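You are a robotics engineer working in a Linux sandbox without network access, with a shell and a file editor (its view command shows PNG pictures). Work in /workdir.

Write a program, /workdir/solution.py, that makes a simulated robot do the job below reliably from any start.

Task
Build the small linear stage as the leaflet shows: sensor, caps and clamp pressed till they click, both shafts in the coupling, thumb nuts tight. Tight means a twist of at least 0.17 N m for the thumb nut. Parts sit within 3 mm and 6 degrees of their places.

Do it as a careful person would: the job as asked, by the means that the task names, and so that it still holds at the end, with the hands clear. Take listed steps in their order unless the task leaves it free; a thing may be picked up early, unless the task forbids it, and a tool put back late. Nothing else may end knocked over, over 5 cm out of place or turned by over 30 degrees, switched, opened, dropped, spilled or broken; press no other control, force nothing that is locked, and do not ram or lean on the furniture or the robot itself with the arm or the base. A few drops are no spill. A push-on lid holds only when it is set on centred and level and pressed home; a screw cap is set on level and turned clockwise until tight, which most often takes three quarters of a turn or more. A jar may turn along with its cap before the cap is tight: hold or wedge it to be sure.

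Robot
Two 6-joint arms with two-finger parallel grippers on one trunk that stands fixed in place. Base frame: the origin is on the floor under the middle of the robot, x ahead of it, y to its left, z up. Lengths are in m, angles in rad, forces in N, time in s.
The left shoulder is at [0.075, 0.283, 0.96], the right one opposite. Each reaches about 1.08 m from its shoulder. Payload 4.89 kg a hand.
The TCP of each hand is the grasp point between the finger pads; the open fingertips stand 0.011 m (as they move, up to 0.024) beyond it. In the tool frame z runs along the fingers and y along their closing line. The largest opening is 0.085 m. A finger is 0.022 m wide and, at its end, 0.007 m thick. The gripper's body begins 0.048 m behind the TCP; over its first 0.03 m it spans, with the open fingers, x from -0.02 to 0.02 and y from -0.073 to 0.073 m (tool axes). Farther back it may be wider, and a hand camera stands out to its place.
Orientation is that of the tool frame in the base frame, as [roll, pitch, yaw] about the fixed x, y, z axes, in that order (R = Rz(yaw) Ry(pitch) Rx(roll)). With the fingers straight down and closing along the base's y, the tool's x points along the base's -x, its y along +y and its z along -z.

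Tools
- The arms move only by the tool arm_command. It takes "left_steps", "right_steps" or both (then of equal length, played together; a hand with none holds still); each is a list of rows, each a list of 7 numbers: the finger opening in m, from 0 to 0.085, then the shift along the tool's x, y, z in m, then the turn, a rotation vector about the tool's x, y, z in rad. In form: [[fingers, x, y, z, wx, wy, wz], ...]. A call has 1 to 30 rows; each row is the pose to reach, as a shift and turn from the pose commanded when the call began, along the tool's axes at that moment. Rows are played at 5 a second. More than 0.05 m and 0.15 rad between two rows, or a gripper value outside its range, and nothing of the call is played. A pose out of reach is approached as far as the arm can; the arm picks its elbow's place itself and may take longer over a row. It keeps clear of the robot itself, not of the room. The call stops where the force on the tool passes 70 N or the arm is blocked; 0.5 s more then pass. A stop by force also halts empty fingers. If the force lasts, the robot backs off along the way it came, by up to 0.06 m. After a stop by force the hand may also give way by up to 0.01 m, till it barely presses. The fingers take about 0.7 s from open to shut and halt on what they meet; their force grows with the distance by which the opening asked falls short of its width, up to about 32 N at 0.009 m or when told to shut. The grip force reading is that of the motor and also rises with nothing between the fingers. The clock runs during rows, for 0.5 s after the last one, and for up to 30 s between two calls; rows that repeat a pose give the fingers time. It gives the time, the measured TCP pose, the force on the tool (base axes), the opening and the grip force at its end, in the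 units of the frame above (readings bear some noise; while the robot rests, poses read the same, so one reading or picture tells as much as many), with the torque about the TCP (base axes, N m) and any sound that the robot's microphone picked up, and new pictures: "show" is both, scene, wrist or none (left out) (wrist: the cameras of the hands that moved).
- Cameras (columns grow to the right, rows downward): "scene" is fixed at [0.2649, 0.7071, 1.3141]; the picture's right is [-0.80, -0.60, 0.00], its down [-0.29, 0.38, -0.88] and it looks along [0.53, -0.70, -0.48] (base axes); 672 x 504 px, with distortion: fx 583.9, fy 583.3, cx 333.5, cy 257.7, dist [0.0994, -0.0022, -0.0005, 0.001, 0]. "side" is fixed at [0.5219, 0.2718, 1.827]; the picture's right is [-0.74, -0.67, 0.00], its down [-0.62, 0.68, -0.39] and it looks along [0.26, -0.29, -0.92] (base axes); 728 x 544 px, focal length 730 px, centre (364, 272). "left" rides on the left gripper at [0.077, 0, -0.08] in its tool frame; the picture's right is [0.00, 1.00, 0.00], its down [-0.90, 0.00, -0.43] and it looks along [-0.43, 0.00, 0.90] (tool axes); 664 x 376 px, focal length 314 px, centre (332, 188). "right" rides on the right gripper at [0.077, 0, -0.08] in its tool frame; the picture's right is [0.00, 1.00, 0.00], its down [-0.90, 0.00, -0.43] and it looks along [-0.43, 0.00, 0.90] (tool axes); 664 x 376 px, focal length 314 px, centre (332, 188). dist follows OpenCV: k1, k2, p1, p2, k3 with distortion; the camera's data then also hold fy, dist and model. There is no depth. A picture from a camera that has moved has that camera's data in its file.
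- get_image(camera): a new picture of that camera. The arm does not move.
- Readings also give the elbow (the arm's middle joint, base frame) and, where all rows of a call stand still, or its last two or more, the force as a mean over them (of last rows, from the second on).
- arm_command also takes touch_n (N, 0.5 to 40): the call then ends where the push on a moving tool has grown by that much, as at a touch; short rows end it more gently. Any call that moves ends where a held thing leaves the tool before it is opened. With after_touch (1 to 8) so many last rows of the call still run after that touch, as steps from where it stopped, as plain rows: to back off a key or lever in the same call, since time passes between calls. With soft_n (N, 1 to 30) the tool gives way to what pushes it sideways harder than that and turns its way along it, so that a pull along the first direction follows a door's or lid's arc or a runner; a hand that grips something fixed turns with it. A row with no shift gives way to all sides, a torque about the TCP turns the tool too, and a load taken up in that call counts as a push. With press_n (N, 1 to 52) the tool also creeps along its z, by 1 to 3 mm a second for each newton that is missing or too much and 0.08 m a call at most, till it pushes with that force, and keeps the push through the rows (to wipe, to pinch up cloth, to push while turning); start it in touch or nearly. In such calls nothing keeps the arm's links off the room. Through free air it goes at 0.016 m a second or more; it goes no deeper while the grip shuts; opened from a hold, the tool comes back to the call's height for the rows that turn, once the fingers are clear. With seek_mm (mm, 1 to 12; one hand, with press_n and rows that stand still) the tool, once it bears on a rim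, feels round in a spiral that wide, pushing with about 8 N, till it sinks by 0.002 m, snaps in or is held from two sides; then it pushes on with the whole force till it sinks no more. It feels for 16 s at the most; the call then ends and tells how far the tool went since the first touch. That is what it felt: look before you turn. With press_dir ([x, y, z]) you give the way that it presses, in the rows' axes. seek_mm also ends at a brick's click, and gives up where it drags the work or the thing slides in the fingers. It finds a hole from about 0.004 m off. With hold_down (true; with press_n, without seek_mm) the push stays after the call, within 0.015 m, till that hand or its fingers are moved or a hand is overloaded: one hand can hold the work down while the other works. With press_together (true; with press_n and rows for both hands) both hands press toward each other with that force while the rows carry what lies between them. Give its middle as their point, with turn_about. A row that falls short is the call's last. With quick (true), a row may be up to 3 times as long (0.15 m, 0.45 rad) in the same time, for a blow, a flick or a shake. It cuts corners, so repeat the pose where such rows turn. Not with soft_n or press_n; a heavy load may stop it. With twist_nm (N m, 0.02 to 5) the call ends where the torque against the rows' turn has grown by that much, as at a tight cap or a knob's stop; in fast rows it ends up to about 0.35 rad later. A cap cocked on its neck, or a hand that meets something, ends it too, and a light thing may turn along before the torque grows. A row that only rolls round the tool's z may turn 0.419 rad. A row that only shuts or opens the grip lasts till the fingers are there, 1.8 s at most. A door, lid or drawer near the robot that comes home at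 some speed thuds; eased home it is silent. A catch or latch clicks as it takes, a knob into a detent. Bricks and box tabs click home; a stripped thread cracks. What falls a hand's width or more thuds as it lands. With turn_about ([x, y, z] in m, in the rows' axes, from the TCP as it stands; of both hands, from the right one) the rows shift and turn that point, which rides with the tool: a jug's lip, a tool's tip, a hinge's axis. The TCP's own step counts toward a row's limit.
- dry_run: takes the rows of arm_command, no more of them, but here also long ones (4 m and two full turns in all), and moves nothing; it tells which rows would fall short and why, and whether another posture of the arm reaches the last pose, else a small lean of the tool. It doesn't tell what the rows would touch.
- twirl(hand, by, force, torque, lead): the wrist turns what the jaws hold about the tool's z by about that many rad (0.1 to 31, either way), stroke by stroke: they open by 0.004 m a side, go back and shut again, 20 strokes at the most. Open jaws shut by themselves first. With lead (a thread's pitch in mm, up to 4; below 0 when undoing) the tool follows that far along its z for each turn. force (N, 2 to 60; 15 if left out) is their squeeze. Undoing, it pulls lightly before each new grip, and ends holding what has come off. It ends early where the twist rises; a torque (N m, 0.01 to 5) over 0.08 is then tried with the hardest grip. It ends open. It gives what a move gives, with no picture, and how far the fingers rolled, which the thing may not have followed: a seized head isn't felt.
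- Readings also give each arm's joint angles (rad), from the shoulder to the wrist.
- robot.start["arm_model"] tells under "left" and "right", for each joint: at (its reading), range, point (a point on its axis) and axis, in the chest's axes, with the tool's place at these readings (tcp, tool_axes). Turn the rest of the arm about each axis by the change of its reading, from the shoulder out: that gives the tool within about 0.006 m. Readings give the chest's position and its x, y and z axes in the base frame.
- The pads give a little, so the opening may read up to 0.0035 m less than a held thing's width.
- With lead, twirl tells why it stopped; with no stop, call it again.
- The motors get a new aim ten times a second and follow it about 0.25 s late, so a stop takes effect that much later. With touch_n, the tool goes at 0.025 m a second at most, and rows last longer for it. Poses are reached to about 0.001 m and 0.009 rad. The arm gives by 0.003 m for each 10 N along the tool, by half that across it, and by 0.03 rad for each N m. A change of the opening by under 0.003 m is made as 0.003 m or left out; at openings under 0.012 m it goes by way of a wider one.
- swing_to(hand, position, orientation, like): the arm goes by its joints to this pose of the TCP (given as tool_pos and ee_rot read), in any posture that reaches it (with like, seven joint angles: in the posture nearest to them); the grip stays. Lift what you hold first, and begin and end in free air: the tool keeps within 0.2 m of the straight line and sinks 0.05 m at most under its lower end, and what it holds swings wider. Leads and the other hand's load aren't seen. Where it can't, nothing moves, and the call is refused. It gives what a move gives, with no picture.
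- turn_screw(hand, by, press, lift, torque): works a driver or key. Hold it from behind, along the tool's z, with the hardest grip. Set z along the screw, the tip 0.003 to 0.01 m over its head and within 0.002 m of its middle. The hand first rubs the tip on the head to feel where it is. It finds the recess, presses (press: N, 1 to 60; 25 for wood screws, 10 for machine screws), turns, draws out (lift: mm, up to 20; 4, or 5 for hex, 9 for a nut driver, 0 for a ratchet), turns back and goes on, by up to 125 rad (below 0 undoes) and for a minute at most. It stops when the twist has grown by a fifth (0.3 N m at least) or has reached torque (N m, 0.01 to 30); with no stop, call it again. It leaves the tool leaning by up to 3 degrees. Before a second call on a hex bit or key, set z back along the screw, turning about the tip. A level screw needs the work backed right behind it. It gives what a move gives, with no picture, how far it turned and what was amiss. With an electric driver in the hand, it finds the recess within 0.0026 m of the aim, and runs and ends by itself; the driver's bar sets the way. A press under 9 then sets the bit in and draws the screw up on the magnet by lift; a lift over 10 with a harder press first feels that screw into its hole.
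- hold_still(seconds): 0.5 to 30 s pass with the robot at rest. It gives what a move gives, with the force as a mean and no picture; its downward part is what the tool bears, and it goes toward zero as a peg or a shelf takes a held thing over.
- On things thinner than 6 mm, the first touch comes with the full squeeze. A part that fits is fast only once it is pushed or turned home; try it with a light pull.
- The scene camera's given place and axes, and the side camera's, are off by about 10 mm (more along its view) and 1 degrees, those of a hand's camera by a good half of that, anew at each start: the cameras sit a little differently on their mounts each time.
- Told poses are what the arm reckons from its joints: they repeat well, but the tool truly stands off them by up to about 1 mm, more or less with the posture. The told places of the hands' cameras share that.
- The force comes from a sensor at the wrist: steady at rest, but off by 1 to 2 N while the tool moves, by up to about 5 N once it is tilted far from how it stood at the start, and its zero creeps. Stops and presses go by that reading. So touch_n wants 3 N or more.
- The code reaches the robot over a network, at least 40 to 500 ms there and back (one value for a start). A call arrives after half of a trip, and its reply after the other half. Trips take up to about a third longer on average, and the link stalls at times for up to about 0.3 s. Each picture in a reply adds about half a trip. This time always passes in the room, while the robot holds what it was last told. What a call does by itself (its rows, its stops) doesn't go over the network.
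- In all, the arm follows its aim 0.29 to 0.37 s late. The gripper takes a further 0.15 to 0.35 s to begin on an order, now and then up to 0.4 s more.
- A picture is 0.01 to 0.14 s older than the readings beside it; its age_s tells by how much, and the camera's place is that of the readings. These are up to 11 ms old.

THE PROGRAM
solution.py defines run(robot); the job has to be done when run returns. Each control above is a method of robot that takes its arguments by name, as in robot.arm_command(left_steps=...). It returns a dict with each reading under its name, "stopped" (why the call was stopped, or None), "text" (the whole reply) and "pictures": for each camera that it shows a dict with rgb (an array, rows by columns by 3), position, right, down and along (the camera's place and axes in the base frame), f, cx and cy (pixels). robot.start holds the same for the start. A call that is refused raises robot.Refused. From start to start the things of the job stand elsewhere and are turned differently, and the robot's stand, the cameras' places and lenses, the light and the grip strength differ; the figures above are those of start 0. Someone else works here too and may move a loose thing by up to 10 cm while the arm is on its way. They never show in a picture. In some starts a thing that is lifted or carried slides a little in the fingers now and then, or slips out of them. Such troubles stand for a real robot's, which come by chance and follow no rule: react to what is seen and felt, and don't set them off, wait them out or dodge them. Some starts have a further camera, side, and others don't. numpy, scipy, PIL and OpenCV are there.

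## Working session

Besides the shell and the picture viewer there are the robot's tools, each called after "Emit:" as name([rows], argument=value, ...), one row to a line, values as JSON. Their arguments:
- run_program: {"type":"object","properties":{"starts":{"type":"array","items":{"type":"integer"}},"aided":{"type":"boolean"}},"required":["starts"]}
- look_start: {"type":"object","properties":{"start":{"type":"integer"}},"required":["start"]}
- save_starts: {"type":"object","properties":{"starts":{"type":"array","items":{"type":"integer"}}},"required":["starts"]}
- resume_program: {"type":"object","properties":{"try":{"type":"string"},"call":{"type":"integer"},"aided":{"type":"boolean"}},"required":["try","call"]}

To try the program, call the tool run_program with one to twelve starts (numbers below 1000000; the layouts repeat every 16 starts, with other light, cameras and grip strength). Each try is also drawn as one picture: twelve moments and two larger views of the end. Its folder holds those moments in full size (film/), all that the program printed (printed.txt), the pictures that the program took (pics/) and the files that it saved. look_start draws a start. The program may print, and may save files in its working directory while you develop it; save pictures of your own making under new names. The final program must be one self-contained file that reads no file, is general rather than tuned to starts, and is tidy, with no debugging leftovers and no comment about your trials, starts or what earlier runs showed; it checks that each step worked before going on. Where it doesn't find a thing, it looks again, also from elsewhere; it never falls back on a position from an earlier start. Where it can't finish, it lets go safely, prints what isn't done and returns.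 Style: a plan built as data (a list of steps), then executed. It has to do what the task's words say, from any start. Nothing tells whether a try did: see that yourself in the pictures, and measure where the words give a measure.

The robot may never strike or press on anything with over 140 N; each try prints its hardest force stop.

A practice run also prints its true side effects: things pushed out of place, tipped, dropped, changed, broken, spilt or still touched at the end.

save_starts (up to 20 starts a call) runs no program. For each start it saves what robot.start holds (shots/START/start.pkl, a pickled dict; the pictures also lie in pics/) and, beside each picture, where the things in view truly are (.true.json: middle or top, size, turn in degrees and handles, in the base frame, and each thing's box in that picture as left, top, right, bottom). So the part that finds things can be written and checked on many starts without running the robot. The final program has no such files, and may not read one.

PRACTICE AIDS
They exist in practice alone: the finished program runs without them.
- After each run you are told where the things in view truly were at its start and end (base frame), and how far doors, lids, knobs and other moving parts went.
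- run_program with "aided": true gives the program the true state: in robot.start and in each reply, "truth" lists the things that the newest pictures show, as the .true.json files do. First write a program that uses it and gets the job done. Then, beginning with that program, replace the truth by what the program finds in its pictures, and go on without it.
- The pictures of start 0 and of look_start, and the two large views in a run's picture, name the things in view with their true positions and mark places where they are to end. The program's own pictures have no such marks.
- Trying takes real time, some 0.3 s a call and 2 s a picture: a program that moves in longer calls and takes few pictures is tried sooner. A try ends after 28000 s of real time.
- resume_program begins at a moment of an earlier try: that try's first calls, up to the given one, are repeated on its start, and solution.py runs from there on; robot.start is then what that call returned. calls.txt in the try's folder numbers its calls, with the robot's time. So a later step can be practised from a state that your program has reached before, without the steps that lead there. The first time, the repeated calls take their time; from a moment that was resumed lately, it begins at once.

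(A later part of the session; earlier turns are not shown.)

```bash
cd /workdir && cat dev/src/30_arm.py dev/src/40_cell.py
```

```text
# ---------------------------------------------------------------- arms

GIVE = 0.6 * MM
PLAY = np.repeat([0.6 * MM, 0.3 * DEG], 3)


class Arm:
    """An arm's geometry, in the posture that it has at the start."""

    def __init__(self, model, chest):
        points, axes = np.array(model["point"]) + chest, np.array(model["axis"])
        tcp, across = np.array(model["tcp"]) + chest, axes[1]
        self.base = points[0]
        self.upper, self.fore = (np.linalg.norm(np.cross(points[a] - points[b], across)) for a, b in ((3, 1), (4, 3)))
        self.hand = np.linalg.norm(np.cross(tcp - points[5], axes[5]))
        wrist = points[5] + axes[5] * (axes[5] @ (tcp - points[5]))
        self.wrist = np.linalg.norm(np.cross(wrist - points[4], across))
        self.aside = (wrist - self.base) @ across

    def posture(self, tool):
        """For one tool pose or many: the arm's heading, spare reach, last joint's roll and wrist joints' places."""
        third = tool[..., :3, 3] - self.hand * tool[..., :3, 2]
        x, y, _ = (third - self.base).T
        heading = np.arctan2(y, x) - np.arcsin(np.clip(self.aside / np.hypot(x, y), -1, 1))
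        across = np.array([-np.sin(heading), np.cos(heading), 0 * heading]).T
        ahead = unit(np.cross(tool[..., :3, 2], across))
        second = third - self.wrist * ahead
        first = second - self.aside * across
        spare = self.upper + self.fore - np.linalg.norm(first - self.base, axis=-1)
        roll = np.arctan2(-np.sum(tool[..., :3, 1] * ahead, -1), -np.sum(tool[..., :3, 0] * ahead, -1))
        return heading, spare, roll, np.array([first, second, third])

    def reaches(self, tool):
        _, spare, roll, _ = self.posture(tool)
        return spare > 0.005 and abs(roll) < 165 * DEG

    def split(self, tool):
        """A tool pose as the arguments of downward(), with the yaw counted the way that the wrist can turn."""
        heading = self.posture(tool)[0]
        *_, z, w = Rotation.from_matrix((tool @ inverse(DOWN))[:3, :3]).as_quat()
        yaw = heading + (2 * np.arctan2(z, w) - heading + np.pi) % (2 * np.pi) - np.pi
        return np.r_[tool[:3, 3], yaw, turn_of(pose(turn=-yaw * Z) @ tool @ inverse(DOWN))]


class Hand:
    """One arm's motions, readings and camera.

    aim is the commanded pose of the tool and tool the measured one. load is the thing in the fingers;
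    taken and held are its poses in the tool's frame, as it was gripped and as it was last seen.
    """

    def __init__(self, robot, name):
        self.robot, self.name = robot, name
        self.arm = Arm(robot.start["arm_model"][name], np.array(robot.start["chest position"]))
        self.home = downward((0.55, 1.25 * self.arm.base[1], TABLE_Z + 0.3))
        self.mount = self.table_colour = None
        self.grip, self.heard = OPEN, ""
        self.load = self.taken = self.held = None
        self.note(robot.start)
        self.look()
        self.aim = self.tool

    def note(self, reply):
        """Takes the readings from a reply."""
        self.tool = pose(reply[f"{self.name}_tool_pos"], Rotation.from_euler("xyz", reply[f"{self.name}_ee_rot"]).as_rotvec())
        self.opening = reply[f"{self.name}_grip_width"]
        self.stopped = reply.get("stopped") or ""
        self.heard += str(reply.get("heard") or "")
        if self.load:
            self.load.place = self.tool @ self.held

    def order(self, control, **arguments):
        try:
            reply = control(**arguments)
        except self.robot.Refused as refusal:
            raise Trouble(f"the {self.name} arm refused an order: {refusal}") from refusal
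        self.note(reply)
        return reply

    def look(self):
        picture = self.robot.get_image(camera=self.name)["pictures"][self.name]
        if self.mount is None:
            axes = Rotation.from_matrix(np.c_[picture["right"], picture["down"], picture["along"]])
            self.mount = inverse(self.tool) @ pose(picture["position"], axes.as_rotvec())
        return View(self, picture, self.tool, self.opening)

    def play(self, poses, **options):
        """Plays tool poses as the rows of one call. Returns whether the call was stopped."""
        steps = [inverse(self.aim) @ goal for goal in poses]
        rows = [[float(value) for value in (self.grip, *step[:3, 3], *turn_of(step))] for step in steps]
        self.order(self.robot.arm_command, **{f"{self.name}_steps": rows}, **options)
        if "on the row's line" in self.stopped:
            way = unit(poses[-1][:3, 3] - self.aim[:3, 3])
            nearest = min(poses, key=lambda row: gap(row, self.tool))
            self.aim = shifted(nearest, way * (way @ (self.tool[:3, 3] - nearest[:3, 3])))
        else:
            self.aim = self.tool if self.stopped or "press_n" in options else poses[-1]
        if self.load and (self.opening < 5 * MM or "left the tool" in self.stopped):
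            lost, self.load = self.load, None
            lost.place, lost.fell = shifted(lost.place, (lost.kind.resting()[2, 3] - lost.place[2, 3]) * Z), True
            raise Trouble(f"the {lost.kind.name} slipped out of the fingers")
        return bool(self.stopped)

    def route(self, goals, step):
        """The poses, a row apart, on the straight legs through these goals."""
        poses, start = [], self.arm.split(self.aim)
        for goal in goals:
            change = self.arm.split(goal) - start
            turn = abs(change[3]) + np.linalg.norm(change[4:])
            count = int(max(np.linalg.norm(change[:3]) / step, turn / 0.14)) + 1
            for share in np.arange(1, count + 1) / count:
                row = start + share * change
                poses.append(downward(row[:3], row[3], row[4:]))
            start = start + change
        return poses

    def move(self, *goals, step=0.012):
        """Moves through the goals, in free air, and corrects the reckoned aim by where the tool comes to rest."""
        poses = self.route(goals, step)
        for first in range(0, len(poses), 24):
            stretch = poses[first:first + 24]
            if self.play(stretch + stretch[-1:]):
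                raise Trouble(f"the {self.name} arm was stopped: {self.stopped}")
            error = np.r_[self.tool[:3, 3] - self.aim[:3, 3], turn_of(self.tool @ inverse(self.aim))]
            self.aim = nudged(self.aim, error - 0.7 * np.clip(error, -PLAY, PLAY))

    def push(self, shift, force, step=1.5 * MM):
        """Moves straight until the push has grown by this force, and eases off there. Returns whether it has."""
        count = min(int(np.linalg.norm(shift) / step) + 1, 30)
        return self.play([shifted(self.aim, shift * (row + 1) / count) for row in range(count)], touch_n=force)

    def edge_to(self, point, force):
        """Moves straight to a point, unless something resists with this force twice. Returns whether it got there."""
        return not all(self.push(point - self.aim[:3, 3], force, step=4 * MM) for _ in range(2))

        self.grip = min(opening, OPEN)
        self.play([self.aim])

    def twirl(self, **arguments):
        """Turns what is between the fingers about the tool's axis. Returns how far the fingers rolled."""
        reply = self.order(self.robot.twirl, hand=self.name, force=20, **arguments)
        self.aim, self.grip = self.tool, self.opening
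        return reply["fingers rolled"]

    def release(self):
        """Opens the fingers a little and draws them back."""
        self.load = None
        self.set_grip(self.grip or self.opening + 9 * MM)
        self.move(shifted(self.aim, -0.035 * self.aim[:3, 2]))


# ---------------------------------------------------------------- the table and the ways across it

SURE = 0.4
CRUISE = TABLE_Z + 0.1
DETOURS = np.array([(0, 0, 0), (-10, 0, 0), (-22, 0, 0), (-3, 5, 0), (-3, -5, 0), (-16, 9, 0), (-16, -9, 0)]) / 100
LOOKOUTS = {"right": ((0.70, -0.55, 0), (0.86, -0.50, 12), (0.80, -0.17, 12), (0.68, -0.15, 0)),
            "left": ((0.68, 0.33, 0), (0.84, 0.40, 12), (0.80, 0.10, 12))}


def lowest(shape, place):
    return carry(place, shape.corners)[:, 2].min()


class Cell:
    """The two hands and what is known of the things on the table. misses are tool poses at which a grasp failed."""

    def __init__(self, robot, parts):
        self.hands = [Hand(robot, name) for name in LOOKOUTS]
        self.things = {name: Thing(KINDS[name.split()[-1]]) for name in ("bed", "leaflet", "rest", *parts)}
        self.bed = self.things["bed"]
        self.top, self.misses = None, []

    def bodies(self, *but):
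        """The (shape, pose) pairs of the things whose places are known."""
        return [thing.body for thing in self.things.values() if thing.place is not None and thing not in but]

    def stage(self, *but):
        """The bed and the parts that are fitted to it, as one shape."""
        parts = [thing for thing in self.things.values() if thing.seat is not None and thing not in but]
        return Shape(*BED.prisms, *[prism.moved(part.seat) for part in parts for prism in part.kind.shape.prisms])

    def join(self, thing, seat):
        """Notes a part as one with the bed, at this pose on it."""
        thing.place, thing.seat = None, seat
        self.bed.kind = replace(self.bed.kind, shape=self.stage())

    def separate(self, thing):
        """Notes a part as loose."""
        if thing.seat is not None:
            thing.place, thing.seat = self.bed.place @ thing.seat, None
            self.bed.kind = replace(self.bed.kind, shape=self.stage())

    @property
    def lookers(self):
        """The hands to look with: one that holds something stays over the table."""
        return [hand for hand in self.hands if hand.load] or self.hands

    def free(self, hand, tool, opening, margin, *but):
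        """Whether the hand reaches this pose and stays that far from the table and the things."""
        if not hand.arm.reaches(tool) or lowest(gripper(opening), tool) < TABLE_Z + margin:
            return False
        wrist = hand.arm.posture(tool)[3]
        return wrist[:, 2].min() > TABLE_Z + 0.09 and not any(
            touches((gripper(opening), tool), (shape, place), margin)
            or shape.distance(carry(inverse(place), wrist)).min() < 0.065 + 2 * margin for shape, place in self.bodies(*but))

    def bumps(self, thing, shifts):
        """How often a thing would be inside others, looked at every few mm of these shifts, one after another."""
        place, count = thing.place, 0
        for shift in shifts:
            parts = int(np.linalg.norm(shift) / (4 * MM))
            for _ in range(parts):
                place = shifted(place, shift / parts)
                count += any(touches((thing.kind.shape, place), body, -1.5 * MM) for body in self.bodies(thing))
        return count

    def passable(self, hand, goals):
        """Whether the hand and its load get through these goals; the room they need shrinks toward both ends."""
        for tool in hand.route(goals, 0.015):
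            margin = min(0.012, 0.25 * min(gap(tool, end)[0] for end in (hand.aim, goals[-1])) - 0.01)
            if not self.free(hand, tool, max(hand.grip, hand.opening), margin, hand.load):
                return False
            if hand.load and any(touches((hand.load.kind.shape, tool @ hand.held), body, margin)
                                 for body in self.bodies(hand.load)):
                return False
        return True

    def raised(self, hand, tool, height=CRUISE, most=1.0):
        """A pose lifted, by so much at most, till hand and load are at this height, and drawn back into reach."""
        bottom = lowest(gripper(hand.opening), tool)
        if hand.load:
            bottom = min(bottom, lowest(hand.load.kind.shape, tool @ hand.held))
        tool = shifted(tool, np.clip(height - bottom, 0, most) * Z)
        inward = unit((hand.arm.base - hand.arm.posture(tool)[3][0]) * (1, 1, 0))
        return shifted(tool, inward * 1.2 * max(0.011 - hand.arm.posture(tool)[1], 0))

    def travel(self, hand, goal):
        """Parks the other hand, and takes this one up, across and down to the goal."""
        for other in self.hands:
            if other is not hand and goal is not hand.home and gap(other.aim, other.home)[0] > 0.02:
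                self.travel(other, other.home)
        detours = sorted(product(DETOURS, repeat=2), key=np.linalg.norm)
        for (first, second), height in product(detours, (CRUISE, CRUISE + 0.05)):
            goals = [self.raised(hand, hand.aim, height, 0.03), self.raised(hand, shifted(hand.aim, first), height),
                     self.raised(hand, shifted(goal, second), height), self.raised(hand, goal, height, 0.03), goal]
            if self.passable(hand, goals):
                return hand.move(*goals, step=0.025 if hand.load else 0.04)
        raise Trouble(f"the {hand.name} hand finds no free way")

    def look_from(self, hand, tool):
        hand.grip = hand.grip if hand.load else OPEN
        self.travel(hand, tool)
        return hand.look()

    def look_at(self, shape, place, round_by=0.0):
        """A view of a shape's place from near by."""
        middle = carry(place, (shape.low + shape.high) / 2)
        hands = sorted(self.lookers, key=lambda hand: np.linalg.norm(middle - hand.arm.base))
        for farther, hand, yaw, lean in product((0, 0.06, 0.14), hands, (0, -30, 30), range(0, 40, 8)):
            tool = downward(middle, yaw * DEG + round_by, -lean * DEG * Y)
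            camera = tool @ hand.mount
            tool = shifted(tool, middle - camera[:3, 3] - (0.21 + 0.4 * shape.radius + farther) * camera[:3, 2])
            if self.free(hand, tool, OPEN, 0.015, hand.load):
                return self.look_from(hand, tool)
        raise Trouble("there is no free place to look from")

    def look_round(self, hand):
        """The views from all of a hand's lookouts."""
        return [self.look_from(hand, downward((x, y, TABLE_Z + 0.32), 0, -lean * DEG * Y))
                for x, y, lean in LOOKOUTS[hand.name]]

    def sighted(self, thing, place, views):
        """Notes where the views show a thing. It keeps its way up, unless it has fallen and they show otherwise."""
        def merit(way):
            kept = way[:3, 2] @ (Z if thing.place is None else thing.place[:3, 2])
            return 0.012 * kept + thing.fell * judge(thing.kind.shape, way, views, self.bodies(thing))

        thing.place = max((place, place @ DOWN), key=merit) if thing.kind.two_faced else place

    def spot(self, thing, views, within=2.0):
        """Searches the views for a thing, lying any way, near its last place. Returns whether it was found."""
        kind, others = thing.kind, self.bodies(thing)

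        def region(reach):
            return self.top if thing.place is None else np.clip(thing.place[:2, 3] + [[-reach], [reach]], *self.top)

        found = [(SURE, None)] + detect(kind, [kind.resting(floor=floor) for floor in {kind.floor, 0.0}], views,
                                        region(within), others)
        if max(found, key=first_of)[0] < kind.plain:
            found += detect(kind, [kind.resting(turn) for turn in kind.tumbles], views, region(within), others)
        if max(found, key=first_of)[0] < kind.plain and len(views) > 1 and thing.place is not None and thing is not self.bed:
            fallen = detect_fallen(kind, views, region(0.17 + kind.shape.radius), others)
            found += [(0.8 * score + 0.2 * SURE, place) for score, place in fallen]
        _, place = max(found, key=first_of)
        if place is not None:
            self.sighted(thing, place, views)
        return place is not None

    def survey(self):
        """Finds the table, the things on it and the true places of the hands' cameras."""
        views = {hand: self.look_round(hand) for hand in self.hands}
        everything = sum(views.values(), [])
        for hand in self.hands:
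            find_pads(hand, views[hand])
            calibrate(hand, views[hand], [])
        self.top = table_top(everything)
        things = sorted(self.things.values(), key=lambda thing: list(KINDS).index(thing.kind.name))
        steady = [thing for thing in things if self.spot(thing, everything) and thing.kind.shape is not LEAFLET]
        for hand in self.hands:
            calibrate(hand, views[hand], steady)
        for thing in things:
            if thing.place is None:
                any(self.spot(thing, [view]) for view in reversed(everything))

    def review(self, view, *but):
        """Looks for each loose thing that this view should show, and does not, near where it was."""
        for thing in self.things.values():
            if thing.place is None or thing in but or thing.kind.shape is LEAFLET:
                continue
            shape, others = thing.kind.shape, self.bodies(thing)
            if any(edge.share > 0.4 for edge in outlines([view], *thing.body, others)):
                if judge(shape, fit(*thing.body, [view], others), [view], others) < 0.25:
                    self.spot(thing, [view], within=0.13)

    def inspect(self, thing):
        """Looks for a thing at its last place from near by, and from three sides if in doubt. Returns whether it was found."""
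        for _ in range(3):
            last, views = thing.place, []
            for turn in (0, 70, -70):
                views.append(self.look_at(*thing.body, turn * DEG))
                self.review(views[-1], thing, views[-1].hand.load)
                score, place = best_way_round(thing.kind, last, views, self.bodies(thing))
                if score > thing.kind.plain:
                    self.sighted(thing, place, views)
                    return True
            if not self.spot(thing, views, within=0.3):
                break
            if gap(last, thing.place)[0] < 0.03:
                return True
        return False

    def find(self, thing):
        """Finds a loose thing: where it was last, else from the lookouts."""
        if thing.place is None or not self.inspect(thing):
            if not any(self.spot(thing, self.look_round(hand)) and self.inspect(thing) for hand in self.lookers):
                raise Trouble(f"the {thing.kind.name} is nowhere to be seen")
```

```bash
cd /workdir && cat dev/src/50_grasp.py
```

```text
# ---------------------------------------------------------------- picking up and laying down

STOPOVER = 0.8
FLAT = 76 * DEG
IN_FINGERS = np.array([0.0005, 0.0005, 0.0003, 0.004, 0.008, 0.006])
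SLID_IN_FINGERS = np.array([0.006, 0.0005, 0.006, 0.01, 0.2, 0.01])


def lean_of(tool):
    return np.arccos(np.clip(-tool[..., 2, 2], -1, 1))


class Hold(NamedTuple):
    """A way to hold a thing: with which hand and grasp and, for the thing at some place, at which tool pose."""
    cost: float
    hand: Hand
    grasp: Grasp
    tool: np.ndarray = None

    @property
    def way(self):
        return self.hand, self.grasp


def choices(cell, grasps):
    return [Hold(grasp.cost, hand, grasp) for grasp in grasps for hand in cell.hands]


def has_room(cell, thing, hold):
    """Whether the hand can come to a hold and shut there without touching anything but the faces that it grips."""
    _, hand, grasp, tool = hold
    return all(cell.free(hand, tool @ pose(-back * Z), grasp.opening, margin, thing)
               for back, margin in ((0, 1.2 * MM), (0.02, 1.2 * MM), (0.05, 3 * MM))) and not any(
        touches((gripper(grasp.opening - shut), grasp.tool), (thing.kind.shape, pose()), MM) for shut in (0, 6 * MM))


def holds(cell, thing, place, options, lean_cost=1.5, most_lean=62 * DEG):
    """Those of the options that are free and in reach for a thing at this place, cheapest first."""
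    poses, found, given = place @ np.array(thing.kind.symmetries), [], set()
    for hand in {option.hand for option in options}:
        own = [option for option in options if option.hand is hand]
        tools = (poses @ np.array([option.grasp.tool for option in own])[:, None]).reshape(-1, 4, 4)
        _, spare, roll, _ = hand.arm.posture(tools)
        costs = lean_cost * lean_of(tools) ** 2 + 0.02 * roll ** 2 + 10 * np.maximum(0.03 - spare, 0)
        for index in np.flatnonzero((lean_of(tools) < most_lean) & (spare > 0.012) & (abs(roll) < 155 * DEG)):
            option = own[index // len(poses)]
            found.append(Hold(option.cost + costs[index], hand, option.grasp, tools[index]))
    for hold in sorted(found, key=first_of):
        if hold.way not in given and has_room(cell, thing, hold):
            given.add(hold.way)
            yield hold


def far_holds(cell, thing):
    """A few holds on a thing that is hard to get at. They are askew to its faces, and do for bringing it nearer."""
    kind, grasps = thing.kind, []
    for grasp, cant, skew in product(kind.grasps, np.arange(-5, 6) * 7 * DEG, np.arange(-5, 6) * 7 * DEG):
        if lean_of(thing.place @ grasp.tool) < 80 * DEG and np.hypot(cant, skew) < min(0.012 / grasp.width, 0.65):
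            askew = grasp.askew(cant, skew)
            swing = thing.place[2, :3] @ np.cross(grasp.tool[:3, 1], askew.tool[:3, 1])
            if abs(swing) * kind.shape.radius < 0.02:
                grasps.append(askew)
    return holds(cell, thing, thing.place, choices(cell, grasps), most_lean=FLAT)


def start_holds(cell, thing):
    """The holds on a thing where it lies, leaving out those that are much like one that has failed."""
    def fresh(hold):
        return not any(gap(hold.tool, miss)[0] < 8 * MM and abs(np.diag(miss[:3, :3].T @ hold.tool[:3, :3])).min() > 0.93
                       for miss in cell.misses)

    return (list(filter(fresh, holds(cell, thing, thing.place, choices(cell, thing.kind.grasps))))
            or list(islice(filter(fresh, far_holds(cell, thing)), 12)))


def clear_spots(cell, thing):
    """A few well separated places on the table with much room round them."""
    low, high = cell.top
    grid = np.stack(np.meshgrid(np.arange(low[0] + 0.07, low[0] + 0.3, 0.02), np.arange(low[1] + 0.1, high[1] - 0.1, 0.02),
                                TABLE_Z + 4 * MM), -1).reshape(-1, 3)
    room = np.min([shape.distance(carry(inverse(place), grid)) for shape, place in cell.bodies(thing)], 0)
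    room = np.minimum(room, grid[:, 0] - low[0])
    spots = []
    for index in np.argsort(abs(grid[:, 1]) / 20 - np.minimum(room, 0.1)):
        if room[index] > 0.04 and all(np.linalg.norm(grid[index] - spot) > 0.1 for spot in spots):
            spots.append(grid[index])
    return [spot * (1, 1, 0) for spot in spots[:7]]


def stops(cell, thing, turn):
    """The poses at which a thing, turned so, can lie on a clear spot."""
    for spot, yaw in product(clear_spots(cell, thing), range(0, 360, 30)):
        stop = pose(spot, yaw * DEG * Z) @ thing.kind.resting(turn)
        if not any(touches((thing.kind.shape, stop), body, 0.02) for body in cell.bodies(thing)):
            yield stop


def stopovers(cell, thing, turn, starts, ends):
    """The ways to lay a thing down, turned so, and take it anew: (cost, the first hold, the tool pose at the stop)."""
    for stop in stops(cell, thing, turn):
        for down in islice(holds(cell, thing, stop, starts, most_lean=FLAT), 1):
            onward = next((hold.cost for hold in holds(cell, thing, stop, ends)), 20)
            way = gap(thing.place, stop)[0] + gap(stop, ends[0].tool)[0] - gap(thing.place, ends[0].tool)[0]
            start = next(start for start in starts if start.way == down.way)
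            yield STOPOVER + down.cost + onward + way, start, down.tool


def plan_grasp(cell, thing, ends):
    """The hold to take a thing with to come to one of the end holds, and the tool pose at a stopover, if need be."""
    starts = start_holds(cell, thing)
    plans = [(start.cost + end.cost, start, None) for start, end in product(starts, ends) if start.way == end.way]
    if all(cost > STOPOVER + ends[0].cost for cost, *_ in plans):
        plans += stopovers(cell, thing, UPRIGHT, starts, ends)
    if starts and not plans:
        righting = {hold.way: hold._replace(cost=hold.grasp.cost) for stop in islice(stops(cell, thing, UPRIGHT), 6)
                    for hold in holds(cell, thing, stop, choices(cell, thing.kind.grasps), most_lean=FLAT)}
        for turn in thing.kind.tumbles if righting else ():
            plans += stopovers(cell, thing, turn, starts, list(righting.values()))
    return min(plans, key=first_of, default=(0, None, None))[1:]


def fingertip_poses(cell, thing):
    """The (hand, tool pose) pairs at which the shut fingertips would bear on a thing's top, the steepest first."""
    shape, place = thing.body
    eye = carry(place, (shape.low + shape.high) / 2) + 0.2 * Z
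    top = eye - Z * min(shape.cast(carry(inverse(place), eye), -place[2:3, :3])[0][0], 0.2)
    for lean, yaw, hand in product(range(0, 76, 15), (0, 30, -30, 60, -60, 90, -90, 135, -135), cell.hands):
        tool = downward((0, 0, 0), yaw * DEG, -lean * DEG * Y)
        corners = carry(tool, gripper(0).corners)
        yield hand, shifted(tool, top - corners[corners[:, 2] < corners[:, 2].min() + 0.3 * MM].mean(0))


def drag_clear(cell, thing):
    """Drags a thing that no grasp gets at toward a place where one does, with the fingertips pressed on its top."""
    options = choices(cell, thing.kind.grasps)
    force = 4 + 7e4 * np.prod(thing.kind.shape.high - thing.kind.shape.low)
    for shift in (length * way for length in (0.025, 0.05, 0.1, 0.16) for way in SIDEWAYS):
        if cell.bumps(thing, [shift]) or not any(holds(cell, thing, shifted(thing.place, 0.7 * shift), options)):
            continue
        for hand, tool in fingertip_poses(cell, thing):
            if all(cell.free(hand, shifted(tool, way), 0, MM, thing) for way in (0.012 * Z, 0, shift / 2, shift)):
                hand.grip = 0
                cell.travel(hand, shifted(tool, 0.012 * Z))
                hand.push(-0.018 * Z, 4)
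                hand.play(hand.route([shifted(hand.aim, shift)], np.linalg.norm(shift) / 24), press_n=force,
                          press_dir=(-hand.aim[2, :3]).tolist())
                thing.place = shifted(thing.place, shift)
                return hand.move(shifted(hand.aim, 0.012 * Z))
    raise Trouble(f"no hand gets at the {thing.kind.name}")


def take_hold(cell, thing, hold):
    """Shuts the fingers on a thing, after a last look at it from just above."""
    _, hand, grasp, tool = hold
    shape, held = thing.kind.shape, inverse(tool) @ thing.place
    hand.grip = grasp.opening
    cell.travel(hand, shifted(tool, -0.05 * tool[:3, 2]))
    views, others = [hand.look()], cell.bodies(thing)
    place = fit(*thing.body, views, others)
    if judge(shape, place, views, others) < 0.25 or gap(place, thing.place)[0] > 5 * MM:
        raise Trouble(f"the {thing.kind.name} is no longer where it was")
    thing.place = shifted(thing.place, (place[:3, 3] - thing.place[:3, 3]) * (1, 1, 0))
    tool = thing.place @ inverse(held)
    hand.move(shifted(tool, -0.045 * tool[:3, 2]))
    if hand.edge_to(tool[:3, 3], 6):
        hand.set_grip(0)
    if not -3.5 * MM < hand.opening - grasp.width < 3.5 * MM + grasp.slack or hand.grip:
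        cell.misses.append(tool)
        hand.release()
        raise Trouble(f"the fingers did not close on the {thing.kind.name} as they should")
    hand.load = thing
    hand.taken = hand.held = shifted(inverse(grasp.tool), (inverse(hand.tool) @ tool)[:3, 3] * (1, 0, 1))


def withdraw(hand, shift):
    """Draws the load away gently, and lets go of one that holds fast."""
    start, name = hand.aim[:3, 3], hand.load.kind.name
    if not hand.edge_to(start + shift, 7):
        hand.edge_to(start, 10)
        hand.release()
        raise Trouble(f"the {name} is stuck")


def lift(cell, hand):
    """Lifts the load, after drawing it out from under whatever lies over it."""
    ways = [[0.025 * Z]] + [[length * way + 0.5 * MM * Z, 0.025 * Z] for length in (0.012, 0.024) for way in SIDEWAYS]
    ways = ways if cell.bumps(hand.load, ways[0]) else ways[:1]
    for shift in min(ways, key=lambda way: cell.bumps(hand.load, way)):
        withdraw(hand, shift)


def measure_load(cell, hand, view):
    """Measures how the load sits in the fingers: as it was taken, unless the view shows that it has slid."""
    shape, others, axes = hand.load.kind.shape, cell.bodies(hand.load), hand.tool[:3, :3]
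    place = fit(shape, hand.tool @ hand.taken, [view], others, IN_FINGERS, axes)
    unmoved = np.less(gap(place, hand.tool @ hand.taken), (1.7 * MM, 2.5 * DEG)).all()
    found = [(judge(shape, place, [view], others) + (0.15 if unmoved else -0.15), place)]
    for x, z, turn in ((0, 0, 0), *product((0, -5, 5), (0, 5), (0, -12, 12))):
        start = hand.tool @ nudged(hand.held, np.array([x * MM, 0, z * MM, 0, turn * DEG, 0]))
        place = fit(shape, start, [view], others, SLID_IN_FINGERS, axes, reach=10)
        found.append((judge(shape, place, [view], others), place))
        if max(found, key=first_of)[0] > 0.6:
            break
    hand.load.place = max([(0.3, hand.tool @ hand.held), *found], key=first_of)[1]
    hand.held = inverse(hand.tool) @ hand.load.place


def lower(hand, place, force):
    """Pushes the load down toward a place with this force. Returns how high over it the load stays."""
    hand.push((place[2, 3] - hand.load.place[2, 3] - force * GIVE - 4 * MM) * Z, force)
    return hand.load.place[2, 3] - place[2, 3]


def set_down(hand, place):
    """Lets the load down onto a place, past what rubs on the way. Returns whether it got there."""
    heights = [np.inf, np.inf]
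    for force in (4, 8, 12, 16):
        heights.append(lower(hand, place, force))
        if heights[-1] < 2.8 * MM or heights[-1] > heights[-3] - 0.6 * MM:
            break
    return heights[-1] < 4.2 * MM


def lay_down(cell, hand, place):
    """Sets the load down at a place on the table and lets go."""
    thing = hand.load
    cell.travel(hand, shifted(place, 0.03 * Z) @ inverse(hand.held))
    measure_load(cell, hand, hand.look())
    hand.move(shifted(place, 0.01 * Z) @ inverse(hand.held))
    set_down(hand, place)
    hand.release()
    thing.place = place


def lay_aside(cell, hand):
    """Lays the load down, much as it is held, at the nearest clear spot."""
    thing, kind, options = hand.load, hand.load.kind, []
    for cost, turn in ((0, UPRIGHT), *[(1, tumble) for tumble in kind.tumbles], (2, turn_of(thing.place))):
        for stop in stops(cell, thing, turn):
            tool = min((stop @ symmetry @ inverse(hand.held) for symmetry in kind.symmetries), key=lean_of)
            drop = max(TABLE_Z + 0.1 * MM - lowest(gripper(hand.opening), tool), 0)
            options.append((cost + np.dot(gap(tool, hand.aim), (1, 0.2)) + lean_of(tool) + 200 * drop, shifted(tool, drop * Z)))
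    for _, tool in sorted(options, key=first_of):
        if cell.free(hand, tool, hand.opening + SPARE_OPENING, 0, thing):
            return lay_down(cell, hand, tool @ hand.held)
    raise Trouble(f"there is no room to lay down the {kind.name}")


def fetch(cell, thing, ends):
    """Grips a thing with one of these holds, first dragging it or laying it down elsewhere where need be."""
    for _ in range(7):
        cell.find(thing)
        hold, stop = plan_grasp(cell, thing, ends)
        if hold is None:
            drag_clear(cell, thing)
            continue
        take_hold(cell, thing, hold)
        if stop is None:
            return hold.hand
        lift(cell, hold.hand)
        lay_down(cell, hold.hand, stop @ inverse(hold.grasp.tool))
    raise Trouble(f"the {thing.kind.name} could not be taken the right way")
```

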